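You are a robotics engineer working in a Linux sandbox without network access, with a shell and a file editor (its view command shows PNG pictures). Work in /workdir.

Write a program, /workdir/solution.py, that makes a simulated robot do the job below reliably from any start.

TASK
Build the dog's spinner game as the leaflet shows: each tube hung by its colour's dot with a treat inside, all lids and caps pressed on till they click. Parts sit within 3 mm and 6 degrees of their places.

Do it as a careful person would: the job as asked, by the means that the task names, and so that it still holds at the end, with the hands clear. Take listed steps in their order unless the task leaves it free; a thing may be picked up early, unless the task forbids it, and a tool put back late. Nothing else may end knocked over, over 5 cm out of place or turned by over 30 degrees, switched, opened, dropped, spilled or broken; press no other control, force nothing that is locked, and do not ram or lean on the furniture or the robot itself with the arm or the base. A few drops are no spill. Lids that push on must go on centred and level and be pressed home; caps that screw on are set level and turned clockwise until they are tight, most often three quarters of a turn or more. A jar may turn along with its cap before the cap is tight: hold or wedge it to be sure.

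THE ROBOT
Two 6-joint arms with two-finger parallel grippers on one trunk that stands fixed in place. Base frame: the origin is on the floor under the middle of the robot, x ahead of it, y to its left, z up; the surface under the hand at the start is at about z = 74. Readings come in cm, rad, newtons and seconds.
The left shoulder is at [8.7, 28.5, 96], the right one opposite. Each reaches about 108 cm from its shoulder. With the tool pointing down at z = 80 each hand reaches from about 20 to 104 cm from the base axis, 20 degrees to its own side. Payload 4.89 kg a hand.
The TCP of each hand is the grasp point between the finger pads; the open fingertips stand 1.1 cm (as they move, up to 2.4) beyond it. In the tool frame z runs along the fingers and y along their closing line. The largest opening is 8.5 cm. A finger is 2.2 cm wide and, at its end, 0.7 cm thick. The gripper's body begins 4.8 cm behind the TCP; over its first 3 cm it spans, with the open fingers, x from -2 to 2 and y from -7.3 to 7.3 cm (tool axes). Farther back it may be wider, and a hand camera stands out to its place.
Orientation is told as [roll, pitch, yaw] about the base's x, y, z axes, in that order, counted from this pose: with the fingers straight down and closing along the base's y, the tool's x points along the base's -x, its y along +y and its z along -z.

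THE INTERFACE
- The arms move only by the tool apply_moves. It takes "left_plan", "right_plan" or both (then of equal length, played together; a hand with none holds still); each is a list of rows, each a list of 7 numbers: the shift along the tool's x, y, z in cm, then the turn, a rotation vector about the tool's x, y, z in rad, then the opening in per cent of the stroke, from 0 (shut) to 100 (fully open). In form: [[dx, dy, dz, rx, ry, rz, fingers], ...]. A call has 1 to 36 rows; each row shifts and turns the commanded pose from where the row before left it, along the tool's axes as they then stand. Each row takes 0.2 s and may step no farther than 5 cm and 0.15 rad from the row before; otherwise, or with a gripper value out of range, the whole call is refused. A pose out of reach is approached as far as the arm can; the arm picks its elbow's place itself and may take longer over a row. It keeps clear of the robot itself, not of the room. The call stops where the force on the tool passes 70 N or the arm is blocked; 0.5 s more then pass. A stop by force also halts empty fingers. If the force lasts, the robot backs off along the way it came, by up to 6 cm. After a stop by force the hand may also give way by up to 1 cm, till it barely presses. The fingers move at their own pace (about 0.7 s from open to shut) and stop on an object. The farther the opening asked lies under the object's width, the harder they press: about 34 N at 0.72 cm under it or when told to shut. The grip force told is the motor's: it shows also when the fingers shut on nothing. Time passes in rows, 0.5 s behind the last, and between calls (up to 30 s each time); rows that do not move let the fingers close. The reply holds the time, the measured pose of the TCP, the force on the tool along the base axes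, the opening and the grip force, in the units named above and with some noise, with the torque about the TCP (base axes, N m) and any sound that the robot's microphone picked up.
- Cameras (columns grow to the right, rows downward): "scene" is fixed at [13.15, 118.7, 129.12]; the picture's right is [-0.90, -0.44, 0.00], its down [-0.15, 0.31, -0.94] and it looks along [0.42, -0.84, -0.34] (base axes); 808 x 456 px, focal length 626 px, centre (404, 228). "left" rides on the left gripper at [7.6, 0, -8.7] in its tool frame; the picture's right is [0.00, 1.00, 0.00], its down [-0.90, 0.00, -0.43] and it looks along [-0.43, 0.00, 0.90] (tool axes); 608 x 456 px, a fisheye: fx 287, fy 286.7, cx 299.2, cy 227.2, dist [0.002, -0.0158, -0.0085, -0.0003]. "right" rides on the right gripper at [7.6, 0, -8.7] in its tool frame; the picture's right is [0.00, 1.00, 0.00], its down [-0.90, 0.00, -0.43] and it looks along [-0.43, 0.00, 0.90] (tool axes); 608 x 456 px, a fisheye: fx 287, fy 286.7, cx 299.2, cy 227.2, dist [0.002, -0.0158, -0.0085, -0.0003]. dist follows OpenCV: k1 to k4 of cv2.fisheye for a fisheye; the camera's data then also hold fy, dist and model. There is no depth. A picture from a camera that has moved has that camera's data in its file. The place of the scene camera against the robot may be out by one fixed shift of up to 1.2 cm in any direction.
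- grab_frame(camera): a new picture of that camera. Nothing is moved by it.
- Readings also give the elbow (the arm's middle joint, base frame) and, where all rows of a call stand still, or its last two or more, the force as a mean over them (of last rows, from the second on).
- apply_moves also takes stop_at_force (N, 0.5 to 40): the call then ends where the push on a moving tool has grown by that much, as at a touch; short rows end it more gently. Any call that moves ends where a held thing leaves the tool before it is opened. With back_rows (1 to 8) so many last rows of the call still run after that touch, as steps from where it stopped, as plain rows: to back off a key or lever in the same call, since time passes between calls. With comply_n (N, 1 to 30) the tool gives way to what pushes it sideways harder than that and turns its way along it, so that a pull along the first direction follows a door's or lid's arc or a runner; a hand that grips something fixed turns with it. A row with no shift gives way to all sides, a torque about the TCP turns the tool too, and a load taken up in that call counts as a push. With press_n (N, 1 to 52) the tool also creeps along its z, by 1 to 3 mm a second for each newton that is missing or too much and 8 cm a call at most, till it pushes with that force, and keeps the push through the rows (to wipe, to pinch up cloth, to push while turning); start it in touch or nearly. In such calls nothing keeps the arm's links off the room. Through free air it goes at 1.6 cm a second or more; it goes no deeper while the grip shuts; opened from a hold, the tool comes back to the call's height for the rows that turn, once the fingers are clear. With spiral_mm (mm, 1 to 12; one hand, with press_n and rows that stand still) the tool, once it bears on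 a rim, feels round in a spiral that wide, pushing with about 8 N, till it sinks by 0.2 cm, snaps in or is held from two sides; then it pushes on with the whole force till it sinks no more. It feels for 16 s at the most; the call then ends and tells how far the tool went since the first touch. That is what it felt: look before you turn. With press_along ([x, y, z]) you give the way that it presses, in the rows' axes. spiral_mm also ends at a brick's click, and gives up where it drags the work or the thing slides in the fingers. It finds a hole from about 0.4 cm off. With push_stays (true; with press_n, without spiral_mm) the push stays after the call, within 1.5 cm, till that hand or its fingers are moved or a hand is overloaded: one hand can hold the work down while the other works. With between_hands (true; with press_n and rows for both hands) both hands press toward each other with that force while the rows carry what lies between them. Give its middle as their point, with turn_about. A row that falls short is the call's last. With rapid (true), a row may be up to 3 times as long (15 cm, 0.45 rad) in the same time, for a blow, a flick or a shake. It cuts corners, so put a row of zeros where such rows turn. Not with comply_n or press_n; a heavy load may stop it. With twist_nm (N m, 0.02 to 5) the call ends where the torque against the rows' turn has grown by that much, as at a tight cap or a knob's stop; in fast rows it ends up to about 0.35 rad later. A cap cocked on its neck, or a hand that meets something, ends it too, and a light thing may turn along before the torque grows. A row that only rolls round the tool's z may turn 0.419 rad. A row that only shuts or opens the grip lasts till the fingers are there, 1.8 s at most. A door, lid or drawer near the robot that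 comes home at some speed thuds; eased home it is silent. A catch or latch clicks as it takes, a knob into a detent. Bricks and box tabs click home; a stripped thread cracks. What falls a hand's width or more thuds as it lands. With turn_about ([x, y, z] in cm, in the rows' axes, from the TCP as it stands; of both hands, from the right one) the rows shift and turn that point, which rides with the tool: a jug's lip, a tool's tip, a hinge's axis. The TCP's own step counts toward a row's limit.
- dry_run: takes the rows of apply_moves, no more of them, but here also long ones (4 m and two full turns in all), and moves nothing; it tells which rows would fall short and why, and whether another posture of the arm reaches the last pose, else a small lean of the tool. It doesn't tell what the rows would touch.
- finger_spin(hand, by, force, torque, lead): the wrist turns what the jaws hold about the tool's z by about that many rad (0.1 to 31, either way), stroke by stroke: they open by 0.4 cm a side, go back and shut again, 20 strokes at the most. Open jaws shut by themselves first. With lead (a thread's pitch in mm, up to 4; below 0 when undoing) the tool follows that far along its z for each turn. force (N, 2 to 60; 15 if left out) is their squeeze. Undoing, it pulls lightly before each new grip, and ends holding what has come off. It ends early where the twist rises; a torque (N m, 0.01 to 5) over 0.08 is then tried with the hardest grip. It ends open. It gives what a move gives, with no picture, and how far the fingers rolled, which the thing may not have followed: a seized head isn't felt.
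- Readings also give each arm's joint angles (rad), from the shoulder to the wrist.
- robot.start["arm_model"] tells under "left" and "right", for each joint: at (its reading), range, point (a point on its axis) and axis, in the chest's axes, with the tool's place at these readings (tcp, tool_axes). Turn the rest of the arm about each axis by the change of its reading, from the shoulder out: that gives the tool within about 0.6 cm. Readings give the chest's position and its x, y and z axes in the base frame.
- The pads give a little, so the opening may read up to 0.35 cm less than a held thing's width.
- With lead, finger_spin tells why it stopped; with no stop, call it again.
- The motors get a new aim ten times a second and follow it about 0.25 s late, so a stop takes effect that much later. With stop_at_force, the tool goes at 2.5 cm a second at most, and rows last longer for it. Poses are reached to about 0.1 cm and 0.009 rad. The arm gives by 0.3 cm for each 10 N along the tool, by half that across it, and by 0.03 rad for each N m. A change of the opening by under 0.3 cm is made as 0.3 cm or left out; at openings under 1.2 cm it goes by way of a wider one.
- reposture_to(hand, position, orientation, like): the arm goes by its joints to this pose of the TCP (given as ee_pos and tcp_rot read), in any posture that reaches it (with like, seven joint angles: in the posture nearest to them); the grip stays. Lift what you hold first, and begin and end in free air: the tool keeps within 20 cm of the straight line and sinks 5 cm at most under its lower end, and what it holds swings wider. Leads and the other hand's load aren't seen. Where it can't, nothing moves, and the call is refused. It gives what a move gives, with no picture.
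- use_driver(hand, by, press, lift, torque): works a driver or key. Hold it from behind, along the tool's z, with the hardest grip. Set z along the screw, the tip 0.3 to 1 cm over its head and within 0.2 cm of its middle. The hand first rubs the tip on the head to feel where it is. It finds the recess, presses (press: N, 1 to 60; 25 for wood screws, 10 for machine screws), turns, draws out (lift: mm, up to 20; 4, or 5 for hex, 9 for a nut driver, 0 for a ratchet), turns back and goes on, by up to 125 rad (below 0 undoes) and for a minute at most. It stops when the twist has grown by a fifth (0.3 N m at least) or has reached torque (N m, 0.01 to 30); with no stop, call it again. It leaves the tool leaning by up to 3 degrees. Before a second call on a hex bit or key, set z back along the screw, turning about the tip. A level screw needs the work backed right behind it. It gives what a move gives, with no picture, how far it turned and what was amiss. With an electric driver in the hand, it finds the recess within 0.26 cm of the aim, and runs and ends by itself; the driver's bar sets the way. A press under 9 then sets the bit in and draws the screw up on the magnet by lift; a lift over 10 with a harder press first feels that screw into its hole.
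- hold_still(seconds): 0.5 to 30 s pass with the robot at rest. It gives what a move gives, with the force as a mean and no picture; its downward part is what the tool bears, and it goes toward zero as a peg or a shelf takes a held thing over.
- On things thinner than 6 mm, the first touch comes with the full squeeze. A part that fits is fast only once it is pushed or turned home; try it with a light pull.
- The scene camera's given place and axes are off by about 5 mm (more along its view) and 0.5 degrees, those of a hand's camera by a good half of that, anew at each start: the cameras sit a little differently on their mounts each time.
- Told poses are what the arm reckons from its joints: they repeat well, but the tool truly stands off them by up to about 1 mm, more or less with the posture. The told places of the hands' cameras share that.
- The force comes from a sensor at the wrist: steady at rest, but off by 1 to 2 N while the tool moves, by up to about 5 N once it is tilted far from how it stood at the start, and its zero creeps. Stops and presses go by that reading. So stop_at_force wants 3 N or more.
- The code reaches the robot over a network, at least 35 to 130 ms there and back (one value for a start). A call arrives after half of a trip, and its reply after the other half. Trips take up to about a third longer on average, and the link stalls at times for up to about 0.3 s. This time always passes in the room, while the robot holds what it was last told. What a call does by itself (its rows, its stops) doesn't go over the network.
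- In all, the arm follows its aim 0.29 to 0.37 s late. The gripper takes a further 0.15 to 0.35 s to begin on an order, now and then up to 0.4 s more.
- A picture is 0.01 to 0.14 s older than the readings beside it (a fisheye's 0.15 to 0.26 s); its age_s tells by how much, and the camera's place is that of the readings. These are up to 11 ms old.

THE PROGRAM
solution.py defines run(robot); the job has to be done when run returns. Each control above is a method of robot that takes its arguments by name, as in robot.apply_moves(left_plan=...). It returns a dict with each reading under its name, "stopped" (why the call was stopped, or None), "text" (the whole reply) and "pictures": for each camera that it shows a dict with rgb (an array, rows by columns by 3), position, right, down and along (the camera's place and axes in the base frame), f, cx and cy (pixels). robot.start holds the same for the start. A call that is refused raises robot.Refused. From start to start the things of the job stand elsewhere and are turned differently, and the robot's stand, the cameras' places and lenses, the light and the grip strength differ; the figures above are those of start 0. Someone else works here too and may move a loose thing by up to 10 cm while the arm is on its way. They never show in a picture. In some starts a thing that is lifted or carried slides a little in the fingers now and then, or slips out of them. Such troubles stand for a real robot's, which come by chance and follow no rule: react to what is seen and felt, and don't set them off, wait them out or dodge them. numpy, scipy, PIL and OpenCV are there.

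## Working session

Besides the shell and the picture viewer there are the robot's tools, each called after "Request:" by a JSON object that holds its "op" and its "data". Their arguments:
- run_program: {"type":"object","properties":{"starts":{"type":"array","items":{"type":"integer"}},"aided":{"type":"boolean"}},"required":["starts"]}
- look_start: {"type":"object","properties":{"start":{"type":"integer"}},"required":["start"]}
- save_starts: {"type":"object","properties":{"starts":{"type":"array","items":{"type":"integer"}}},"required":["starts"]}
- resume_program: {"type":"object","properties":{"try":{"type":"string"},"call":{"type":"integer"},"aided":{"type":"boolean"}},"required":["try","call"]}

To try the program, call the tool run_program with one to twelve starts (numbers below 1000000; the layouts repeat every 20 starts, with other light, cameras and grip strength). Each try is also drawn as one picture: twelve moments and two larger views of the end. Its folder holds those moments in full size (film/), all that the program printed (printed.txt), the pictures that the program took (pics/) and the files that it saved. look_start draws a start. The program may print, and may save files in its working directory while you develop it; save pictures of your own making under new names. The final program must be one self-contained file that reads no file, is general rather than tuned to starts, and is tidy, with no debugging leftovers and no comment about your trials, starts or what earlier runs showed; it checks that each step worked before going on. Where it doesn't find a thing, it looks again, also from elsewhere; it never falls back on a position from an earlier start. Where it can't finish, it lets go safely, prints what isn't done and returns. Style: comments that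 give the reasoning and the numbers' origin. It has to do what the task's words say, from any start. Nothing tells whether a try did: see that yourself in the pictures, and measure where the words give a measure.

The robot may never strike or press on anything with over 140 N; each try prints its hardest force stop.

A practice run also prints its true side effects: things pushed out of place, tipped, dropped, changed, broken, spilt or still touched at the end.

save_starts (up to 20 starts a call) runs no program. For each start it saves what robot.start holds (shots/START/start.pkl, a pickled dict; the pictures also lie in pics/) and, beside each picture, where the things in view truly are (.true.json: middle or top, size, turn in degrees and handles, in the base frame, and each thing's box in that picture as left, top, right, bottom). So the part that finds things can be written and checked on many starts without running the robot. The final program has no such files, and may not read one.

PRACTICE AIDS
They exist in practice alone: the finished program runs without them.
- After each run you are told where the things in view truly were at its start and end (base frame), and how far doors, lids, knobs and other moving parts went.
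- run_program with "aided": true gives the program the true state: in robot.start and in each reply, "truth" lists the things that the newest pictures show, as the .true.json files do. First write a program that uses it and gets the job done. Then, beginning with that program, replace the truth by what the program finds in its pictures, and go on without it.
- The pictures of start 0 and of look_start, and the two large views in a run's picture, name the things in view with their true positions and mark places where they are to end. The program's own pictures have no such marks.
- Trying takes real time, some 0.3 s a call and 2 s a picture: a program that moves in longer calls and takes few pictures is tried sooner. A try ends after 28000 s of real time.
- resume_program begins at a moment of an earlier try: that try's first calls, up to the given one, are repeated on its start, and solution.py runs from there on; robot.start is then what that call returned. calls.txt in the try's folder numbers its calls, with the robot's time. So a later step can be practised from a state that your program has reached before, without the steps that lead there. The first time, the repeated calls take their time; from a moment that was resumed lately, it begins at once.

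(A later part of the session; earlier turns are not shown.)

Request:
{"op": "run_program", "data": {"starts": [40,41,42,43,44,45,46,47], "aided": true}}

```text
start 40: the program ran to its end; ended at 863 s after 456 calls; force stops 0; side effects: none; picture: runs/032_start40/film.png
truly, at the start (base frame, cm): spinner board middle [72.8, 5.4, 75.3], turned -94.0 degrees; forked post middle [57.3, -16.5, 79.6], turned -88.0 degrees; forked post middle [80.1, -42.0, 79.6], turned -4.0 degrees; forked post middle [76.9, -30.9, 79.6], turned 133.0 degrees; forked post middle [57.2, -25.3, 79.6], turned -9.0 degrees; red tube middle [73.4, -21.1, 78.6], turned 23.0 degrees; treat ball middle [88.4, -0.9, 75.1], turned 159.0 degrees; yellow tube middle [86.0, -20.9, 78.6], turned 90.0 degrees; treat ball middle [54.1, 30.1, 75.1], turned -176.0 degrees; blue tube middle [63.7, -17.1, 78.6], turned 97.0 degrees; treat ball middle [59.8, 12.0, 75.1], turned -76.0 degrees; post cap middle [81.7, 32.5, 74.8], turned 71.0 degrees; post cap middle [83.6, 26.4, 74.8], turned -123.0 degrees; post cap middle [72.3, 25.5, 74.8], turned -76.0 degrees; post cap middle [64.4, 29.2, 74.8], turned -64.0 degrees; tube lid middle [61.3, 39.2, 74.7], turned -6.0 degrees
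truly, at the end (base frame, cm): spinner board middle [72.9, 5.3, 75.3], turned -94.0 degrees; forked post middle [73.6, 17.0, 80.6], turned -94.0 degrees; forked post middle [72.1, -6.3, 80.6], turned -94.0 degrees; forked post middle [73.1, 9.1, 80.6], turned 86.0 degrees; forked post middle [72.6, 1.3, 80.6], turned -94.0 degrees; red tube middle [73.4, 13.1, 83.0], turned 87.0 degrees; treat ball middle [72.3, -2.2, 79.9], turned 126.0 degrees; yellow tube middle [73.0, 5.3, 83.0], turned 86.0 degrees; blue tube middle [72.3, -2.5, 83.0], turned 86.0 degrees; post cap middle [72.6, 1.3, 86.0], turned 86.0 degrees; post cap middle [73.1, 9.1, 86.0], turned -94.0 degrees; post cap middle [72.1, -6.3, 86.1], turned 86.0 degrees; post cap middle [73.6, 17.0, 86.0], turned 85.0 degrees; tube lid middle [72.3, -2.5, 87.3], turned 69.0 degrees; tube lid middle [72.9, 5.3, 87.3], turned 70.0 degrees; tube lid middle [73.5, 13.1, 87.3], turned 69.0 degrees
Looking again: the lid is not between the fingers
Done.

start 41: the program ran to its end; ended at 831 s after 440 calls; force stops 0; side effects: none; picture: runs/032_start41/film.png
truly, at the start (base frame, cm): spinner board middle [70.2, -5.1, 75.3], turned -91.0 degrees; forked post middle [86.2, -42.3, 79.6], turned -162.0 degrees; forked post middle [51.6, -38.1, 79.6], turned -134.0 degrees; forked post middle [80.8, -23.0, 79.6], turned 10.0 degrees; forked post middle [67.6, -50.2, 79.6], turned 43.0 degrees; red tube middle [63.8, -30.6, 78.6], turned -93.0 degrees; treat ball middle [50.5, -24.3, 75.1], turned -176.0 degrees; yellow tube middle [71.3, -28.2, 78.6], turned -112.0 degrees; treat ball middle [85.0, -26.8, 75.1], turned -74.0 degrees; blue tube middle [56.2, -29.0, 78.6], turned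 -93.0 degrees; treat ball middle [56.4, -21.8, 75.1], turned -125.0 degrees; post cap middle [84.2, 7.7, 74.8], turned -27.0 degrees; post cap middle [72.2, 25.5, 74.8], turned -117.0 degrees; post cap middle [64.1, 16.2, 74.8], turned -83.0 degrees; post cap middle [51.3, 17.2, 74.8], turned -140.0 degrees; tube lid middle [51.7, 25.6, 74.7], turned 127.0 degrees
truly, at the end (base frame, cm): spinner board middle [70.2, -5.1, 75.3], turned -91.0 degrees; forked post middle [70.1, -16.8, 80.6], turned -91.0 degrees; forked post middle [70.4, 6.6, 80.6], turned -91.0 degrees; forked post middle [70.1, -9.0, 80.6], turned 89.0 degrees; forked post middle [70.3, -1.2, 80.6], turned 90.0 degrees; red tube middle [70.3, 2.7, 83.0], turned -91.0 degrees; yellow tube middle [70.2, -5.3, 83.0], turned -91.0 degrees; treat ball middle [70.1, -5.2, 79.9], turned -75.0 degrees; blue tube middle [70.1, -12.9, 83.0], turned -90.0 degrees; treat ball middle [70.1, -12.7, 79.9], turned -81.0 degrees; post cap middle [70.1, -9.1, 86.1], turned 89.0 degrees; post cap middle [70.4, 6.6, 86.0], turned -90.0 degrees; post cap middle [70.3, -1.2, 86.0], turned 90.0 degrees; post cap middle [70.1, -16.8, 86.0], turned -91.0 degrees; tube lid middle [70.1, -5.3, 87.3], turned 161.0 degrees; tube lid middle [70.1, -12.9, 87.3], turned -166.0 degrees
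Looking again: the lid is not to be seen in the fingers
Done.

start 42: the program ran to its end; ended at 747 s after 398 calls; force stops 0; side effects: none; picture: runs/032_start42/film.png
truly, at the start (base frame, cm): spinner board middle [63.2, 5.6, 75.3], turned -93.0 degrees; forked post middle [75.3, -31.5, 79.6], turned 24.0 degrees; forked post middle [65.5, -29.8, 79.6], turned 106.0 degrees; forked post middle [46.4, -27.5, 79.6], turned 106.0 degrees; forked post middle [64.7, -42.2, 79.6], turned -144.0 degrees; red tube middle [64.7, -21.4, 78.6], turned -115.0 degrees; treat ball middle [44.6, 9.5, 75.1], turned -126.0 degrees; yellow tube middle [76.6, 0.2, 78.6], turned -136.0 degrees; treat ball middle [52.5, 33.0, 75.1], turned -165.0 degrees; blue tube middle [56.1, -25.8, 78.6], turned -117.0 degrees; treat ball middle [48.8, 17.2, 75.1], turned 137.0 degrees; post cap middle [75.3, 22.1, 74.8], turned -101.0 degrees; post cap middle [72.7, 30.9, 74.8], turned -24.0 degrees; post cap middle [51.6, 25.6, 74.8], turned 87.0 degrees; post cap middle [60.2, 30.4, 74.8], turned -37.0 degrees; tube lid middle [44.6, 38.3, 74.7], turned -97.0 degrees
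truly, at the end (base frame, cm): spinner board middle [63.2, 5.7, 75.3], turned -92.0 degrees; forked post middle [62.8, -6.0, 80.6], turned 87.0 degrees; forked post middle [63.8, 17.3, 80.6], turned 87.0 degrees; forked post middle [63.4, 9.6, 80.6], turned 88.0 degrees; forked post middle [63.1, 1.8, 80.6], turned -92.0 degrees; red tube middle [63.6, 13.5, 83.0], turned -93.0 degrees; yellow tube middle [63.3, 5.7, 83.0], turned -92.0 degrees; blue tube middle [62.9, -2.1, 83.0], turned -93.0 degrees; post cap middle [62.8, -6.0, 86.0], turned 88.0 degrees; post cap middle [63.8, 17.3, 86.0], turned 87.0 degrees; post cap middle [63.1, 1.8, 86.0], turned 87.0 degrees; post cap middle [63.4, 9.6, 86.0], turned 87.0 degrees; tube lid middle [62.9, -2.1, 87.3], turned 11.0 degrees; tube lid middle [63.6, 13.5, 87.3], turned 70.0 degrees; tube lid middle [63.3, 5.7, 87.3], turned -49.0 degrees; purple button base middle [53.6, -48.7, 75.0], turned -90.0 degrees
Done.

start 43: the program ran to its end; ended at 840 s after 455 calls; force stops 0; side effects: none; picture: runs/032_start43/film.png
truly, at the start (base frame, cm): spinner board middle [79.9, 9.3, 75.3], turned -93.0 degrees; forked post middle [70.7, -30.2, 79.6], turned 63.0 degrees; forked post middle [59.6, -20.7, 79.6], turned -175.0 degrees; forked post middle [62.1, -30.0, 79.6], turned -73.0 degrees; forked post middle [76.6, -24.6, 79.6], turned -115.0 degrees; red tube middle [68.4, -14.0, 78.6], turned -98.0 degrees; treat ball middle [62.6, 22.7, 75.1], turned 34.0 degrees; yellow tube middle [81.2, -14.5, 78.6], turned -147.0 degrees; treat ball middle [51.3, 9.9, 75.1], turned -65.0 degrees; blue tube middle [57.1, -13.3, 78.6], turned 162.0 degrees; treat ball middle [89.6, -12.0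, 75.1], turned 31.0 degrees; post cap middle [84.9, 30.3, 74.8], turned 47.0 degrees; post cap middle [75.3, 31.6, 74.8], turned -96.0 degrees; post cap middle [63.2, 28.5, 74.8], turned 87.0 degrees; post cap middle [57.8, 39.8, 74.8], turned -103.0 degrees; tube lid middle [59.7, 48.1, 74.7], turned 80.0 degrees
truly, at the end (base frame, cm): spinner board middle [79.9, 9.3, 75.3], turned -93.0 degrees; forked post middle [79.2, -2.4, 80.6], turned 87.0 degrees; forked post middle [80.5, 21.0, 80.6], turned -93.0 degrees; forked post middle [80.1, 13.2, 80.6], turned -93.0 degrees; forked post middle [79.6, 5.4, 80.6], turned -93.0 degrees; red tube middle [80.3, 17.2, 83.0], turned -93.0 degrees; yellow tube middle [79.8, 9.3, 83.0], turned -93.0 degrees; blue tube middle [79.5, 1.4, 83.0], turned 87.0 degrees; treat ball middle [79.4, 1.5, 79.9], turned 28.0 degrees; post cap middle [79.2, -2.4, 86.0], turned 87.0 degrees; post cap middle [79.6, 5.4, 86.0], turned 87.0 degrees; post cap middle [80.1, 13.2, 86.0], turned 87.0 degrees; post cap middle [80.5, 21.0, 86.0], turned -93.0 degrees; tube lid middle [80.3, 17.2, 87.3], turned 160.0 degrees; tube lid middle [79.8, 9.3, 87.3], turned 161.0 degrees; tube lid middle [79.4, 1.4, 87.3], turned -21.0 degrees
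Looking again: the cap is not between the fingers
Done.

start 44: the program ran to its end; ended at 1741 s after 748 calls; force stops 0; side effects: wj post2 on the floor; picture: runs/032_start44/film.png
truly, at the start (base frame, cm): spinner board middle [61.2, 9.9, 75.3], turned -91.0 degrees; forked post middle [49.5, -32.4, 79.6], turned -53.0 degrees; forked post middle [41.8, -38.6, 79.6], turned -109.0 degrees; forked post middle [68.4, -25.5, 79.6], turned -53.0 degrees; forked post middle [56.9, -33.9, 79.6], turned -141.0 degrees; red tube middle [55.5, -15.5, 78.6], turned 8.0 degrees; treat ball middle [49.3, 15.5, 75.1], turned -97.0 degrees; yellow tube middle [70.2, -12.8, 78.6], turned -121.0 degrees; treat ball middle [38.6, 7.1, 75.1], turned 66.0 degrees; blue tube middle [45.8, -15.2, 78.6], turned 48.0 degrees; treat ball middle [38.6, -2.8, 75.1], turned 9.0 degrees; post cap middle [67.4, 31.7, 74.8], turned -87.0 degrees; post cap middle [64.1, 37.5, 74.8], turned 102.0 degrees; post cap middle [50.6, 33.4, 74.8], turned 74.0 degrees; post cap middle [57.0, 35.7, 74.8], turned 19.0 degrees; tube lid middle [43.3, 38.0, 74.7], turned -176.0 degrees
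truly, at the end (base frame, cm): spinner board middle [61.2, 9.9, 75.3], turned -91.0 degrees; forked post middle [61.1, 6.0, 80.6], turned -91.0 degrees; forked post middle [33.3, -37.0, 0.9], turned 12.0 degrees; forked post middle [61.4, 21.6, 80.6], turned -91.0 degrees; forked post middle [61.2, 13.8, 80.6], turned -91.0 degrees; red tube middle [55.5, -15.5, 78.6], turned 8.0 degrees; treat ball middle [49.3, 15.5, 75.1], turned -97.0 degrees; yellow tube middle [70.2, -12.8, 78.6], turned -121.0 degrees; treat ball middle [38.6, 7.1, 75.1], turned 66.0 degrees; blue tube middle [45.8, -15.2, 78.6], turned 48.0 degrees; treat ball middle [38.6, -2.8, 75.1], turned 9.0 degrees; post cap middle [67.4, 31.7, 74.8], turned -87.0 degrees; post cap middle [64.1, 37.5, 74.8], turned 102.0 degrees; post cap middle [50.6, 33.4, 74.8], turned 74.0 degrees; post cap middle [57.0, 35.7, 74.8], turned 19.0 degrees; tube lid middle [43.3, 38.0, 74.7], turned -176.0 degrees
Looking again: the right arm did not arrive: stopped in row 5 (right hand): the held thing left the tool; the commanded pose is now the measured one
Looking again: no post is seen where it can be taken
Looking again: no post is seen where it can be taken
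Looking again: no post is seen where it can be taken
Looking again: a post has been moved
Looking again: no post is seen where it can be taken
Looking again: no post is seen where it can be taken
Not done: post 4 is not in its place; tube 1 is not in its place; tube 2 is not in its place; tube 3 is not in its place; treat 1 is not in its place; treat 2 is not in its place; treat 3 is not in its place; lid 1 is not in its place; lid 2 is not in its place; lid 3 is not in its place; cap 1 is not in its place; cap 2 is not in its place; cap 3 is not in its place; cap 4 is not in its place

start 45: the program ran to its end; ended at 1035 s after 549 calls; force stops 0; side effects: none; picture: runs/032_start45/film.png
truly, at the start (base frame, cm): spinner board middle [68.6, -2.5, 75.3], turned -89.0 degrees; forked post middle [47.5, -3.7, 79.6], turned -79.0 degrees; forked post middle [72.0, -33.1, 79.6], turned -56.0 degrees; forked post middle [59.4, -34.3, 79.6], turned 169.0 degrees; forked post middle [59.3, -28.4, 79.6], turned -96.0 degrees; red tube middle [69.6, -25.0, 78.6], turned -74.0 degrees; treat ball middle [76.6, 16.7, 75.1], turned 142.0 degrees; yellow tube middle [80.4, -25.8, 78.6], turned -141.0 degrees; treat ball middle [53.8, 24.4, 75.1], turned 177.0 degrees; blue tube middle [54.5, -19.5, 78.6], turned 63.0 degrees; treat ball middle [78.7, -1.5, 75.1], turned 158.0 degrees; post cap middle [85.1, 16.9, 74.8], turned 173.0 degrees; post cap middle [80.1, 24.1, 74.8], turned 94.0 degrees; post cap middle [56.4, 11.7, 74.8], turned -87.0 degrees; post cap middle [61.9, 25.9, 74.8], turned -101.0 degrees; tube lid middle [56.2, 32.2, 74.7], turned -82.0 degrees
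truly, at the end (base frame, cm): spinner board middle [68.5, -2.8, 75.3], turned -89.0 degrees; forked post middle [68.4, 8.9, 80.6], turned -89.0 degrees; forked post middle [68.4, 1.1, 80.6], turned -89.0 degrees; forked post middle [68.7, -14.5, 80.6], turned -89.0 degrees; forked post middle [68.5, -6.6, 80.6], turned -89.0 degrees; red tube middle [68.3, 5.1, 83.0], turned -90.0 degrees; treat ball middle [68.6, -10.6, 79.9], turned -112.0 degrees; yellow tube middle [68.5, -2.7, 83.0], turned -89.0 degrees; blue tube middle [68.6, -10.6, 83.0], turned 91.0 degrees; post cap middle [68.5, -6.6, 86.0], turned 91.0 degrees; post cap middle [68.4, 1.1, 86.0], turned 91.0 degrees; post cap middle [68.7, -14.5, 86.1], turned -90.0 degrees; post cap middle [68.4, 8.9, 86.0], turned 90.0 degrees; tube lid middle [68.5, -2.7, 87.3], turned -166.0 degrees; tube lid middle [68.3, 5.1, 87.3], turned -18.0 degrees; tube lid middle [68.6, -10.6, 87.3], turned 44.0 degrees
Looking again: the right arm did not arrive: stopped in row 4 (right hand): the held thing left the tool; the commanded pose is now the measured one
Looking again: the right arm did not arrive: stopped in row 14 (right hand): the held thing left the tool; the commanded pose is now the measured one
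Looking again: no post is seen where it can be taken
Done.

start 46: the program ran to its end; ended at 717 s after 391 calls; force stops 0; side effects: none; picture: runs/032_start46/film.png
truly, at the start (base frame, cm): spinner board middle [70.0, -0.2, 75.3], turned -90.0 degrees; forked post middle [54.4, -41.2, 79.6], turned -165.0 degrees; forked post middle [82.1, -36.8, 79.6], turned -17.0 degrees; forked post middle [81.8, -45.2, 79.6], turned 63.0 degrees; forked post middle [61.7, -37.8, 79.6], turned -2.0 degrees; red tube middle [64.9, -27.6, 78.6], turned -61.0 degrees; treat ball middle [53.1, 22.9, 75.1], turned -156.0 degrees; yellow tube middle [75.1, -27.2, 78.6], turned -126.0 degrees; treat ball middle [51.9, 13.0, 75.1], turned -4.0 degrees; blue tube middle [50.4, -25.0, 78.6], turned -131.0 degrees; treat ball middle [58.8, -9.6, 75.1], turned 38.0 degrees; post cap middle [81.3, 22.3, 74.8], turned 154.0 degrees; post cap middle [71.3, 28.0, 74.8], turned 178.0 degrees; post cap middle [70.3, 20.6, 74.8], turned -64.0 degrees; post cap middle [59.8, 26.5, 74.8], turned -119.0 degrees; tube lid middle [51.5, 33.7, 74.7], turned 29.0 degrees
truly, at the end (base frame, cm): spinner board middle [69.8, -0.4, 75.3], turned -91.0 degrees; forked post middle [69.7, -4.3, 80.6], turned -91.0 degrees; forked post middle [70.0, 11.3, 80.6], turned -90.0 degrees; forked post middle [69.9, 3.5, 80.6], turned 89.0 degrees; forked post middle [69.7, -12.1, 80.6], turned -91.0 degrees; red tube middle [69.9, 7.4, 83.0], turned -91.0 degrees; yellow tube middle [69.8, -0.4, 83.0], turned -91.0 degrees; blue tube middle [69.8, -8.3, 83.0], turned -90.0 degrees; treat ball middle [69.7, -7.7, 79.9], turned 35.0 degrees; post cap middle [70.0, 11.3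, 86.0], turned -90.0 degrees; post cap middle [69.7, -12.1, 86.0], turned -91.0 degrees; post cap middle [69.7, -4.3, 86.0], turned 89.0 degrees; post cap middle [69.9, 3.5, 86.0], turned -91.0 degrees; tube lid middle [69.8, -0.4, 87.3], turned 101.0 degrees; tube lid middle [69.7, -8.3, 87.3], turned -136.0 degrees; tube lid middle [70.2, 7.4, 87.3], turned 42.0 degrees
Done.

start 47: the program ran to its end; ended at 1342 s after 622 calls; force stops 0; side effects: none; picture: runs/032_start47/film.png
truly, at the start (base frame, cm): spinner board middle [68.9, 5.0, 75.3], turned -88.0 degrees; forked post middle [72.9, -33.5, 79.6], turned -64.0 degrees; forked post middle [80.2, -12.8, 79.6], turned -53.0 degrees; forked post middle [55.5, -12.8, 79.6], turned 125.0 degrees; forked post middle [58.2, -33.2, 79.6], turned -49.0 degrees; red tube middle [67.6, -16.6, 78.6], turned 156.0 degrees; treat ball middle [63.8, -27.9, 75.1], turned -15.0 degrees; yellow tube middle [78.0, -24.0, 78.6], turned -174.0 degrees; treat ball middle [53.7, 32.9, 75.1], turned -149.0 degrees; blue tube middle [51.9, -19.0, 78.6], turned 171.0 degrees; treat ball middle [48.9, -5.5, 75.1], turned 106.0 degrees; post cap middle [82.3, 18.7, 74.8], turned 53.0 degrees; post cap middle [79.3, 31.8, 74.8], turned -69.0 degrees; post cap middle [54.8, 21.0, 74.8], turned -80.0 degrees; post cap middle [71.1, 27.5, 74.8], turned -107.0 degrees; tube lid middle [58.3, 44.0, 74.7], turned 95.0 degrees
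truly, at the end (base frame, cm): spinner board middle [68.9, 5.0, 75.3], turned -88.0 degrees; forked post middle [68.7, 8.9, 80.6], turned -88.0 degrees; forked post middle [86.5, -7.9, 76.3], turned -52.0 degrees; forked post middle [68.4, 16.6, 80.6], turned -88.0 degrees; forked post middle [69.0, 1.1, 80.6], turned 92.0 degrees; red tube middle [54.0, -29.9, 78.6], turned 156.0 degrees; treat ball middle [63.8, -27.9, 75.1], turned -15.0 degrees; yellow tube middle [78.0, -34.0, 78.6], turned -175.0 degrees; treat ball middle [53.7, 32.9, 75.1], turned -149.0 degrees; blue tube middle [51.9, -19.0, 78.6], turned 171.0 degrees; treat ball middle [48.9, -5.5, 75.1], turned 106.0 degrees; post cap middle [70.2, -20.0, 74.8], turned 82.0 degrees; post cap middle [50.0, 40.0, 74.8], turned -100.0 degrees; post cap middle [54.8, 21.0, 74.8], turned -80.0 degrees; post cap middle [51.4, 11.4, 74.8], turned -77.0 degrees; tube lid middle [58.3, 44.0, 74.7], turned 95.0 degrees
Looking again: the left arm did not arrive: stopped in row 4 (left hand): the held thing left the tool; the commanded pose is now the measured one
Looking again: the right arm did not arrive: stopped in row 5 (right hand): the held thing left the tool; the commanded pose is now the measured one
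Looking again: the right arm did not arrive: stopped in row 4 (right hand): the held thing left the tool; the commanded pose is now the measured one
Looking again: no post is seen where it can be taken
Looking again: no post is seen where it can be taken
Looking again: no post is seen where it can be taken
Looking again: no post is seen where it can be taken
Looking again: no post is seen where it can be taken
Looking again: no post is seen where it can be taken
Not done: post 4 is not in its place; tube 1 is not in its place; tube 2 is not in its place; tube 3 is not in its place; treat 1 is not in its place; treat 2 is not in its place; treat 3 is not in its place; lid 1 is not in its place; lid 2 is not in its place; lid 3 is not in its place; cap 1 is not in its place; cap 2 is not in its place; cap 3 is not in its place; cap 4 is not in its place
```

```bash
cd /workdir; for s in 44 45 47; do echo == $s; grep -nE "PICK|SETBACK|SET DOWN|INSTALL post|left the tool|search|CLOSE" runs/032_start$s/trace.txt | cut -c1-230 | head -48; done
```

```text
== 44
1:[45] CLOSE VIEWS [ 33.61 -70.54  79.66]
2:[51]    search post [([43.8, 53.8, 74.8], np.float64(0.0), 0.52), ([57.9, 53.8, 74.9], np.float64(0.0), 0.52), ([33.5, 3.3, 76.8], np.float64(-0.4), 0.4), ([66.1, 19.8, 78.8], np.float64(0.0), 0.39)]
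3:[51] CLOSE VIEWS [43.78 53.78 74.84]
4:[58] CLOSE VIEWS [57.94 53.78 74.91]
5:[64] CLOSE VIEWS [33.48  3.29 76.81]
6:[70] CLOSE VIEWS [66.12 19.77 78.76]
7:[76]    search post [([57.3, 54.8, 75.6], np.float64(-0.0), 0.4), ([66.0, 11.7, 76.4], np.float64(-0.1), 0.34), ([34.6, -47.2, 76.2], np.float64(-0.0), 0.32), ([41.9, -39.1, 79.7], np.float64(1.0), 0.27)]
8:[76] CLOSE VIEWS [ 34.61 -47.16  76.2 ]
9:[83] CLOSE VIEWS [ 41.91 -39.11  79.66]
10:[89]    search post [([41.9, -38.6, 79.7], np.float64(1.0), 0.61), ([57.3, 54.8, 75.6], np.float64(-0.0), 0.4), ([66.0, 11.7, 76.4], np.float64(-0.1), 0.34), ([34.5, -27.8, 76.5], np.float64(-0.0), 0.33)]
12:[89] PICK post right [ 41.9  -38.56  74.06] up 1.0 yaw/lean [-19.   0.] w 1.8 3.8 cost 0.0
18:[95] INSTALL post 0
19:[96]    move r z 96.29 miss [ 0.07  0.02 -0.01] F [-0.1 -0.1 -0.4] op 0.0 24.6  stopped in row 5 (right hand): the held thing left the tool; the commanded 
20:[96] SETBACK the right arm did not arrive: stopped in row 5 (right hand): the held thing left the tool; the commanded pose is now the measured one
22:[122]    search post [([44.0, 53.8, 74.9], np.float64(-0.0), 0.52), ([33.5, 2.9, 76.8], np.float64(-0.4), 0.43), ([66.3, 19.9, 76.6], np.float64(-0.1), 0.39), ([33.4, -49.5, 76.4], np.float64(0.2), 0.38)]
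23:[122] CLOSE VIEWS [44.04 53.77 74.89]
24:[128] CLOSE VIEWS [33.47  2.92 76.83]
25:[134] CLOSE VIEWS [66.28 19.9  76.63]
26:[140] CLOSE VIEWS [ 33.41 -49.51  76.44]
27:[147]    search post [([66.9, 20.0, 79.5], np.float64(-0.1), 0.38), ([47.1, 55.0, 74.2], np.float64(-0.1), 0.36), ([34.1, 34.6, 76.0], np.float64(-0.2), 0.33), ([60.1, 23.4, 77.6], np.float64(0.0), 0.3)]
28:[147] CLOSE VIEWS [34.06 34.57 76.02]
29:[154]    search post [([59.0, 55.1, 73.9], np.float64(0.1), 0.41), ([66.9, 20.0, 79.5], np.float64(-0.1), 0.38), ([34.6, -32.4, 76.2], np.float64(0.0), 0.28), ([66.0, 0.5, 77.6], np.float64(0.0), 0.27)]
30:[154] CLOSE VIEWS [59.01 55.11 73.9 ]
31:[160] CLOSE VIEWS [ 34.58 -32.38  76.17]
32:[167] CLOSE VIEWS [66.03  0.51 77.56]
33:[174]    search post [([59.5, 54.8, 75.4], np.float64(-0.0), 0.42), ([66.1, 19.7, 76.5], np.float64(-0.0), 0.37), ([78.5, 60.5, 76.3], np.float64(0.2), 0.37), ([59.1, 10.9, 82.3], np.float64(1.0), 0.32)]
34:[174] CLOSE VIEWS [78.54 60.54 76.28]
35:[180]    search post [([57.4, 54.8, 75.4], np.float64(0.0), 0.41), ([66.1, 19.7, 76.5], np.float64(-0.0), 0.37), ([66.4, -0.2, 79.7], np.float64(-0.0), 0.28), ([34.6, -49.7, 74.9], np.float64(0.1), 0.26)]
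37:[206] PICK post right [ 68.45 -25.39  74.06] up 1.0 yaw/lean [38.  0.] w 1.8 3.8 cost 0.1
43:[213] INSTALL post 0
51:[220] PICK post right [ 56.91 -33.81  74.06] up 1.0 yaw/lean [-53.   0.] w 1.8 3.8 cost 0.1
58:[227] INSTALL post 1
66:[234] PICK post right [ 49.51 -32.31  74.06] up 1.0 yaw/lean [38.  0.] w 1.8 3.8 cost 0.1
72:[241] INSTALL post 2
80:[248] SETBACK no post is seen where it can be taken
81:[274]    search post [([67.5, 14.9, 78.8], np.float64(0.0), 0.53), ([33.2, 38.8, 75.2], np.float64(-0.0), 0.5), ([64.8, 0.2, 79.4], np.float64(0.4), 0.45), ([34.0, 18.9, 75.9], np.float64(0.2), 0.43)]
82:[274] CLOSE VIEWS [67.48 14.95 78.76]
83:[280] CLOSE VIEWS [33.2  38.76 75.2 ]
84:[286] CLOSE VIEWS [64.82  0.23 79.39]
85:[292] CLOSE VIEWS [33.99 18.85 75.87]
86:[298]    search post [([58.6, 54.7, 75.5], np.float64(-0.0), 0.45), ([33.2, -51.5, 74.5], np.float64(-0.0), 0.4), ([33.4, -54.1, 76.5], np.float64(0.3), 0.37), ([66.0, 19.0, 77.6], np.float64(0.0), 0.34)]
87:[298] CLOSE VIEWS [58.56 54.67 75.47]
88:[304] CLOSE VIEWS [ 33.15 -51.5   74.46]
89:[311] CLOSE VIEWS [ 33.43 -54.05  76.55]
90:[317]    search post [([61.2, 54.1, 74.0], np.float64(0.1), 0.47), ([34.7, -47.2, 74.3], np.float64(0.0), 0.42), ([78.2, 60.6, 75.8], np.float64(-0.2), 0.39), ([65.8, -0.4, 76.6], np.float64(-0.1), 0.36)]
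91:[317] CLOSE VIEWS [78.22 60.62 75.77]
92:[324]    search post [([34.7, -47.2, 74.3], np.float64(0.0), 0.42), ([65.8, -0.4, 76.6], np.float64(-0.1), 0.36), ([77.5, 60.5, 75.0], np.float64(0.0), 0.34), ([66.0, 19.0, 77.6], np.float64(0.0), 0.34)]
93:[324] CLOSE VIEWS [77.45 60.46 74.96]
== 45
2:[45] PICK post right [47.5  -3.7  74.02] up 1.0 yaw/lean [11.  0.] w 1.8 3.8 cost 0.0
8:[51] INSTALL post 0
9:[52]    move r z 94.64 miss [ 0.06 -0.03  1.46] F [ 0.5  0.2 -0.4] op 0.0 23.3  stopped in row 4 (right hand): the held thing left the tool; the commanded 
10:[52] SETBACK the right arm did not arrive: stopped in row 4 (right hand): the held thing left the tool; the commanded pose is now the measured one
13:[78] PICK post left [46.82 -3.71 74.02] up 1.0 yaw/lean [12.  0.] w 1.8 3.8 cost 0.1
19:[84] INSTALL post 0
27:[91] PICK post right [ 72.   -33.13  74.02] up 1.0 yaw/lean [34.  0.] w 1.8 3.8 cost 0.1
37:[99] INSTALL post 1
46:[107] PICK post right [ 59.39 -34.32  74.02] up 1.0 yaw/lean [80.  0.] w 1.8 3.8 cost 0.1
52:[114] INSTALL post 2
53:[116]    move r z 97.17 miss [ 0.04  0.11 -0.04] F [ 0.43  1.03 -0.58] op 0.0 21.8  stopped in row 14 (right hand): the held thing left the tool; the commanded
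54:[116] SETBACK the right arm did not arrive: stopped in row 14 (right hand): the held thing left the tool; the commanded pose is now the measured one
56:[142]    search post [([79.7, 2.2, 74.9], np.float64(0.0), 0.82), ([66.2, 12.3, 78.7], np.float64(0.0), 0.55), ([69.5, -17.4, 78.2], np.float64(0.0), 0.39), ([78.6, 42.7, 76.3], np.float64(-0.0), 0.37)]
57:[142] CLOSE VIEWS [79.73  2.17 74.92]
58:[148] CLOSE VIEWS [66.18 12.28 78.72]
59:[154] CLOSE VIEWS [ 69.47 -17.43  78.23]
60:[161] CLOSE VIEWS [78.62 42.69 76.31]
61:[168]    search post [([79.7, 2.2, 74.9], np.float64(0.0), 0.88), ([67.3, 12.2, 78.8], np.float64(-0.1), 0.4), ([81.9, 42.7, 76.1], np.float64(0.0), 0.35), ([73.2, -13.0, 76.8], np.float64(0.2), 0.34)]
63:[168] PICK post right [ 59.33 -28.38  74.02] up 1.0 yaw/lean [-6.  0.] w 1.8 3.8 cost 0.0
70:[175] INSTALL post 2
79:[183] SETBACK no post is seen where it can be taken
80:[209]    search post [([79.7, 2.2, 74.9], np.float64(-0.0), 0.8), ([69.0, 12.3, 78.7], np.float64(0.0), 0.44), ([69.6, -17.5, 78.3], np.float64(0.0), 0.38), ([44.6, -43.1, 75.7], np.float64(-0.0), 0.32)]
81:[209]    search treat [([82.4, -2.4, 75.1], np.float64(1.0), 0.72), ([74.1, 12.3, 77.7], np.float64(1.0), 0.37), ([81.4, -66.0, 75.1], np.float64(1.0), 0.31), ([61.8, 3.5, 77.7], np.float64(1.0), 0.25)]
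82:[209] CLOSE VIEWS [79.71  2.17 74.86]
83:[215] CLOSE VIEWS [69.02 12.33 78.72]
84:[221] CLOSE VIEWS [ 69.56 -17.54  78.26]
85:[228] CLOSE VIEWS [ 44.57 -43.15  75.73]
86:[234]    search post [([79.7, 2.2, 74.9], np.float64(0.0), 0.89), ([69.5, 11.1, 76.6], np.float64(0.1), 0.37), ([73.0, -13.1, 77.5], np.float64(0.0), 0.26), ([76.4, 5.8, 76.2], np.float64(-0.2), 0.24)]
87:[234]    search treat [([82.5, -2.4, 75.1], np.float64(1.0), 0.93), ([81.4, -66.0, 75.1], np.float64(1.0), 0.31), ([62.7, 12.1, 77.7], np.float64(1.0), 0.22), ([74.2, -17.6, 77.7], np.float64(1.0), 0.21)]
89:[234] PICK post left [79.12 -3.36 74.92] up 0.0 yaw/lean [-96.  40.] w 4.2 5.1 cost 9.7
96:[241] SET DOWN [ 59.6  -29.6   74.02] 1.0
100:[247] PICK post right [ 59.61 -29.67  74.02] up 1.0 yaw/lean [-6.  0.] w 1.8 3.8 cost 0.0
107:[255] INSTALL post 3
115:[262] PICK tube right [ 69.64 -25.06  74.02] up 1.0 yaw/lean [-58.   0.] w 4.1 6.1 cost 0.1
132:[279] PICK tube right [ 54.6  -19.48  74.02] up 1.0 yaw/lean [48.  0.] w 4.1 6.1 cost 0.1
149:[295] PICK tube right [ 80.42 -25.84  74.02] up 1.0 yaw/lean [24.  0.] w 4.1 6.1 cost 0.0
167:[312] PICK treat left [53.79 24.46 74.01] up 1.0 yaw/lean [-0.  0.] w 2.19 4.19 cost 0.0
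188:[329] PICK treat right [82.47 -2.37 74.01] up 1.0 yaw/lean [30.  0.] w 2.19 4.19 cost 0.1
204:[345] PICK treat left [76.62 16.74 74.01] up 1.0 yaw/lean [-105.   -0.] w 2.19 4.19 cost 0.2
225:[363] PICK lid left [67.16 35.99 74.02] up 1.0 yaw/lean [-0.  0.] w 4.9 6.9 cost 0.0
258:[397] PICK lid left [56.18 32.21 74.02] up 1.0 yaw/lean [-15.   0.] w 4.9 6.9 cost 0.0
291:[431] PICK lid left [83.   30.52 74.02] up 1.0 yaw/lean [45. 10.] w 4.9 6.9 cost 2.1
326:[466] PICK cap left [61.89 25.87 74.02] up 1.0 yaw/lean [79.  0.] w 4.9 6.9 cost 0.1
345:[485] PICK cap left [80.11 24.15 74.02] up 1.0 yaw/lean [-86.   0.] w 4.9 6.9 cost 0.2
366:[506] PICK cap left [85.12 16.9  74.02] up 1.0 yaw/lean [-6.  0.] w 4.9 6.9 cost 0.3
386:[527] PICK cap left [56.41 11.71 74.02] up 1.0 yaw/lean [-87.   0.] w 4.9 5.8 cost 6.2
== 47
2:[45] PICK post left [ 55.51 -12.79  74.07] up 1.0 yaw/lean [35.  0.] w 1.8 3.8 cost 0.2
10:[52] INSTALL post 0
11:[53]    move l z 95.64 miss [ 0.01 -0.06  0.6 ] F [-0.5  0.8  0.3] op 0.0 24.7  stopped in row 4 (left hand): the held thing left the tool; the commanded p
12:[53] SETBACK the left arm did not arrive: stopped in row 4 (left hand): the held thing left the tool; the commanded pose is now the measured one
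14:[80]    search post [([56.8, -12.4, 79.7], np.float64(1.0), 0.8), ([73.3, 15.2, 77.6], np.float64(0.0), 0.38), ([73.2, -4.1, 77.6], np.float64(0.0), 0.33), ([43.1, -11.0, 74.8], np.float64(0.0), 0.3)]
15:[80] CLOSE VIEWS [ 56.84 -12.37  79.67]
16:[87] CLOSE VIEWS [73.28 15.19 77.57]
17:[94] CLOSE VIEWS [73.21 -4.1  77.57]
18:[101] CLOSE VIEWS [ 43.07 -11.03  74.83]
19:[107]    search post [([56.8, -12.3, 79.7], np.float64(1.0), 0.72), ([75.6, 48.4, 76.3], np.float64(-0.1), 0.52), ([73.3, 15.5, 77.6], np.float64(0.0), 0.29), ([73.7, -5.1, 77.6], np.float64(0.0), 0.25)]
21:[107] PICK post left [ 56.82 -12.34  74.07] up 1.0 yaw/lean [-141.   -0.] w 1.8 3.8 cost 0.4
29:[114] INSTALL post 0
38:[122] PICK post right [ 72.92 -33.43  74.07] up 1.0 yaw/lean [27.  0.] w 1.8 3.8 cost 0.0
46:[130] INSTALL post 1
54:[137] PICK post right [ 80.23 -12.82  74.07] up 1.0 yaw/lean [37.  0.] w 1.8 3.8 cost 0.1
62:[144] INSTALL post 2
63:[145]    move r z 97.07 miss [-0.02  0.01  0.07] F [ 0.  -0.1 -0.7] op 0.0 22.8  stopped in row 5 (right hand): the held thing left the tool; the commanded 
64:[145] SETBACK the right arm did not arrive: stopped in row 5 (right hand): the held thing left the tool; the commanded pose is now the measured one
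66:[171]    search post [([86.4, -8.0, 76.3], np.float64(-0.0), 0.69), ([73.4, -5.4, 77.6], np.float64(0.0), 0.41), ([73.3, 15.4, 76.5], np.float64(-0.0), 0.38), ([72.7, 14.8, 79.9], np.float64(0.2), 0.31)]
67:[171] CLOSE VIEWS [86.38 -8.   76.33]
68:[178] CLOSE VIEWS [73.38 -5.41 77.57]
69:[184] CLOSE VIEWS [73.26 15.45 76.48]
70:[191] CLOSE VIEWS [72.74 14.83 79.9 ]
71:[197]    search post [([86.5, -7.9, 76.2], np.float64(0.0), 0.79), ([73.3, 15.5, 76.5], np.float64(0.0), 0.49), ([44.5, -45.2, 76.2], np.float64(-0.1), 0.25), ([69.3, 18.8, 78.9], np.float64(-0.2), 0.24)]
73:[197] PICK post right [ 58.22 -33.17  74.07] up 1.0 yaw/lean [41.  0.] w 1.8 3.8 cost 0.1
80:[204] INSTALL post 2
81:[205]    move r z 96.68 miss [0.06 0.04 0.65] F [ 0.  -0.2  0.1] op 0.0 24.1  stopped in row 4 (right hand): the held thing left the tool; the commanded 
82:[205] SETBACK the right arm did not arrive: stopped in row 4 (right hand): the held thing left the tool; the commanded pose is now the measured one
84:[231]    search post [([86.5, -7.9, 76.2], np.float64(0.0), 0.69), ([73.3, 15.3, 76.6], np.float64(-0.1), 0.46), ([73.3, -5.4, 77.6], np.float64(0.0), 0.38), ([42.9, -17.5, 75.2], np.float64(0.0), 0.28)]
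85:[231] CLOSE VIEWS [86.54 -7.87 76.17]
86:[238] CLOSE VIEWS [73.3  15.33 76.58]
87:[245] CLOSE VIEWS [73.31 -5.4  77.57]
88:[252] CLOSE VIEWS [ 42.94 -17.54  75.23]
89:[258]    search post [([86.5, -7.9, 76.2], np.float64(0.0), 0.83), ([70.8, 48.4, 76.3], np.float64(0.0), 0.59), ([69.7, 18.8, 76.3], np.float64(0.0), 0.37), ([73.0, 14.9, 78.9], np.float64(0.2), 0.3)]
91:[258] PICK post right [ 58.97 -32.67  74.01] up 1.0 yaw/lean [-139.   -0.] w 1.8 3.8 cost 0.2
99:[264] INSTALL post 2
107:[271] PICK tube right [ 78.01 -24.06  74.07] up 1.0 yaw/lean [-10.   0.] w 4.1 6.1 cost 0.0
116:[278] SET DOWN [ 78.   -34.    74.07] 1.0
120:[284] PICK tube right [ 67.65 -16.56  74.07] up 1.0 yaw/lean [-9.  0.] w 4.1 6.1 cost 0.0
127:[291] SET DOWN [ 54.   -30.    74.07] 1.0
131:[297] SETBACK no post is seen where it can be taken
132:[323]    search post [([86.6, -7.9, 76.2], np.float64(0.0), 0.75), ([73.3, 15.5, 76.4], np.float64(0.0), 0.5), ([73.3, -5.4, 77.6], np.float64(0.0), 0.4), ([73.4, -5.5, 79.5], np.float64(0.0), 0.28)]
133:[323] CLOSE VIEWS [86.58 -7.87 76.17]
134:[330] CLOSE VIEWS [73.31 15.46 76.4 ]
135:[337] CLOSE VIEWS [73.32 -5.39 77.57]
136:[344] CLOSE VIEWS [73.37 -5.47 79.53]
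137:[350]    search post [([86.5, -7.9, 76.2], np.float64(0.0), 0.8), ([73.4, 15.5, 76.1], np.float64(0.0), 0.52), ([74.5, 47.9, 76.0], np.float64(-0.1), 0.4), ([72.9, 14.8, 79.5], np.float64(0.1), 0.38)]
139:[350] SETBACK no post is seen where it can be taken
```

```bash
cd /workdir; cat dev/slides.py; python3 dev/slides.py 032 | head -60
```

```text
import sys,glob,pickle,numpy as np
from scipy.spatial.transform import Rotation
np.set_printoptions(precision=2,suppress=True,linewidth=200)
DOWN=np.diag([-1.,1,-1])
for d in sorted(sum([glob.glob('/workdir/runs/'+a+'*') for a in sys.argv[1:]],[])):
    try: L=pickle.load(open(d+'/calls.pkl','rb'))
    except: continue
    last=None; held={}; lifts=0
    for n,(name,kw,r) in enumerate(L,1):
        if 'left_ee_pos' in r: last=r
        if r.get('stopped') and 'left the tool' in r['stopped']: print(d[-11:],n,'LEFT TOOL',[ (h,last[h+'_ee_pos'],last[h+'_opening']) for h in held], 'grips so far',lifts)
        if name!='grab_frame' or not r.get('truth'): continue
        h=kw['camera']
        if h=='scene': continue
        if last[h+'_grip_force']<0.8 or last[h+'_opening']<1: held.pop(h,None); continue
        R=Rotation.from_euler('xyz',last[h+'_tcp_rot']).as_matrix()@DOWN; p=np.array(last[h+'_ee_pos'])
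        c=[(np.linalg.norm(R.T@(np.array(t['centre'])-p)-[0,0,2.5]),t) for t in r['truth']]; dist,t=min(c,key=lambda e:e[0])
        if dist>3: continue
        q=R.T@(np.array(t['centre'])-p)
        if h in held and held[h][0]==t['name'] and n-held[h][3]<8:
            dq=q-held[h][1]
            if np.linalg.norm(dq)>0.24 or abs(t['tilt']-held[h][2])>2 and 'treat' not in t['name']: print(d[-11:],n,t['name'],'slide',dq,'tilt',held[h][2],t['tilt'],'grips so far',lifts)
        else: lifts+=1
        held[h]=(t['name'],q,t['tilt'],n)
032_start42 89 forked post slide [ 0.26 -0.01 -0.08] tilt 0 7 grips so far 3
032_start42 91 forked post slide [-0.06  0.08 -0.06] tilt 7 1 grips so far 3
032_start42 158 yellow tube slide [ 0.05 -0.   -0.04] tilt 0 3 grips so far 7
032_start42 160 yellow tube slide [ 0.03 -0.01  0.04] tilt 3 0 grips so far 7
032_start44 96 LEFT TOOL [('right', [41.87, -38.53, 96.29], 0.0)] grips so far 1
032_start44 244 forked post slide [-0.07 -0.06  0.3 ] tilt 0 0 grips so far 4
032_start45 52 LEFT TOOL [('right', [47.47, -3.73, 94.64], 0.0)] grips so far 1
032_start45 116 LEFT TOOL [('left', [47.97, 47.92, 105.01], 2.92), ('right', [68.65, -6.33, 97.17], 0.0)] grips so far 4
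032_start45 244 forked post slide [-0.02  0.09  0.02] tilt 90 0 grips so far 6
032_start47 53 LEFT TOOL [('left', [55.66, -12.77, 95.64], 0.0)] grips so far 1
032_start47 145 LEFT TOOL [('left', [47.87, 47.85, 105.09], 2.92), ('right', [80.18, -12.8, 97.07], 0.0)] grips so far 4
032_start47 205 LEFT TOOL [('right', [58.15, -33.19, 96.68], 0.0)] grips so far 5
032_start47 549 post cap slide [0.1  0.02 0.27] tilt 0 3 grips so far 10
```

```bash
cd /workdir; cat dev/replay.py dev/rerun.py; grep -n "SURVEY" runs/032_start47/trace.txt | cut -c1-200; python3 dev/replay.py runs/032_start47 2 1.0 173 175 177 171
```

```text
"""Offline access to a run: views[n] for the call index n (1-based as in trace) with truth."""
import sys,glob,pickle,os,re
sys.path.insert(0,'/workdir/dev')
from load import *
def replay(run):
    d=f'/workdir/runs/{run}'; L=pickle.load(open(d+'/calls.pkl','rb')); last=pickle.load(open(d+'/start0.pkl','rb'))
    files=sorted(glob.glob(d+'/pics/*.png'),key=lambda f:int(os.path.basename(f).split('_')[0]))
    files=[f for f in files if not os.path.basename(f).startswith('000_')]
    arms={h:FakeArm(h) for h in('left','right')}; V={}; k=0
    tr=open(d+'/trace.txt').read()
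    m=re.findall(r'SURVEY.*?\[array\(\[(.*?)\]\), array\(\[(.*?)\]\)\]',tr)
    if m:
        for h,s in zip(('right','left'),m[0]): arms[h].mount=np.array(eval('['+s+']'))
    if os.path.exists(d+'/mounts.pkl'):
        for h,(mo,ca) in pickle.load(open(d+'/mounts.pkl','rb')).items(): arms[h].mount=mo; arms[h].cast=ca
    for n,(name,kw,r) in enumerate(L,1):
        if name=='grab_frame':
            c=kw['camera']; f=files[k]; k+=1; assert c in f,(f,c)
            if c=='scene': continue
            p=dict(r['pictures'][c]); p['rgb']=cv2.imread(f)[:,:,::-1]; arms[c].last=last
            v=View(p,arms[c]); v.truth=r.get('truth'); v.file=f; v.n=n; V[n]=v
        elif 'left_ee_pos' in r: last=r
    return V,arms,L
if __name__=='__main__':
    V,_,_=replay(sys.argv[1]); ims=[]
    for n in map(int,sys.argv[4:]):
        n=min(V,key=lambda k:abs(k-n)); im=V[n].rgb[:,:,::-1].copy(); cv2.putText(im,str(n),(4,20),0,.7,(0,255,255),2); ims.append(im)
    montage(ims,int(sys.argv[2]),'/workdir/v/m.png',float(sys.argv[3]))
"""Re-executes a run's own solution.py on its recorded replies. rerun(run, upto, hook) -> (namespace, job)"""
import sys,glob,pickle,os,cv2,numpy as np
class Stop(BaseException): pass
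def rerun(run,upto=10**9,hook=None):
    d=f'/workdir/runs/{run}'; L=pickle.load(open(d+'/calls.pkl','rb'))
    files=sorted(glob.glob(d+'/pics/*.png'),key=lambda f:int(os.path.basename(f).split('_')[0]))
    files=[f for f in files if not os.path.basename(f).startswith('000_')]
    src=open(d+'/solution.py').read().split('# ======================= development hooks')[0]
    G={'__name__':'sol'}; import types; m=types.ModuleType('sol'); sys.modules['sol']=m; G=m.__dict__; exec(compile(src,d+'/solution.py','exec'),G)
    class R:
        start=pickle.load(open(d+'/start0.pkl','rb')); n=0; k=0
        class Refused(Exception): pass
        def __getattr__(s,name):
            def call(**kw):
                if R.n>=min(upto,len(L)): raise Stop
                nm,kw0,r=L[R.n]; R.n+=1; assert nm==name,(R.n,nm,name); r=dict(r); r['text']=''
                if name=='grab_frame':
                    c=kw['camera']; p=dict(r['pictures'][c]); p['rgb']=cv2.imread(files[R.k])[:,:,::-1].copy(); R.k+=1; r['pictures']={c:p}
                R.last=r; return r
            return call
    G['R']=R; job=G['Job'](R())
    if hook: hook(G,job)
    try: job.build()
    except Stop: pass
    return G,job
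1:[45] SURVEY table 74.07 wall 89.2 [array([-0.15,  0.21, -0.41,  0.  ,  0.  ,  0.01]), array([-0.2 ,  0.18,  0.08,  0.  , -0.01,  0.  ])] missing [] [('tube', [68, -17], 1), ('tube', [78, -24], 1), (
20:[107] SURVEY table 74.07 wall 89.6 [array([-0.15,  0.21, -0.41,  0.  ,  0.  ,  0.01]), array([-0.2 ,  0.18,  0.08,  0.  , -0.01,  0.  ])] missing [] [('tube', [68, -17], 1), ('tube', [78, -24], 1),
72:[197] SURVEY table 74.07 wall 89.6 [array([-0.15,  0.21, -0.41,  0.  ,  0.  ,  0.01]), array([-0.2 ,  0.18,  0.08,  0.  , -0.01,  0.  ])] missing [] [('tube', [68, -17], 1), ('tube', [78, -24], 1),
90:[258] SURVEY table 74.07 wall 89.6 [array([-0.15,  0.21, -0.41,  0.  ,  0.  ,  0.01]), array([-0.2 ,  0.18,  0.08,  0.  , -0.01,  0.  ])] missing [] [('tube', [68, -17], 1), ('tube', [78, -24], 1),
138:[350] SURVEY table 74.07 wall 89.6 [array([-0.15,  0.21, -0.41,  0.  ,  0.  ,  0.01]), array([-0.2 ,  0.18,  0.08,  0.  , -0.01,  0.  ])] missing [] [('tube', [54, -30], 1), ('tube', [78, -34], 1)
150:[421] SURVEY table 74.07 wall 89.6 [array([-0.15,  0.21, -0.41,  0.  ,  0.  ,  0.01]), array([-0.2 ,  0.18,  0.08,  0.  , -0.01,  0.  ])] missing [] [('tube', [54, -30], 1), ('tube', [78, -34], 1)
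158:[474] SURVEY table 74.07 wall 89.6 [array([-0.15,  0.21, -0.41,  0.  ,  0.  ,  0.01]), array([-0.2 ,  0.18,  0.08,  0.  , -0.01,  0.  ])] missing [] [('tube', [54, -30], 1), ('tube', [78, -34], 1)
166:[527] SURVEY table 74.07 wall 89.6 [array([-0.15,  0.21, -0.41,  0.  ,  0.  ,  0.01]), array([-0.2 ,  0.18,  0.08,  0.  , -0.01,  0.  ])] missing [] [('tube', [54, -30], 1), ('tube', [78, -34], 1)
207:[620] SURVEY table 74.07 wall 89.6 [array([-0.15,  0.21, -0.41,  0.  ,  0.  ,  0.01]), array([-0.2 ,  0.18,  0.08,  0.  , -0.01,  0.  ])] missing [] [('tube', [54, -30], 1), ('tube', [78, -34], 1)Traceback (most recent call last):
  File "/workdir/dev/replay.py", line 25, in <module>
    V,_,_=replay(sys.argv[1]); ims=[]
          ~~~~~~^^^^^^^^^^^^^
  File "/workdir/dev/replay.py", line 6, in replay
    d=f'/workdir/runs/{run}'; L=pickle.load(open(d+'/calls.pkl','rb')); last=pickle.load(open(d+'/start0.pkl','rb'))
                                            ~~~~^^^^^^^^^^^^^^^^^^^^^
FileNotFoundError: [Errno 2] No such file or directory: '/workdir/runs/runs/032_start47/calls.pkl'
```

```bash
cd /workdir; python3 dev/replay.py 032_start47 2 1.0 173 175 177 157
```

```text
(no output)
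```

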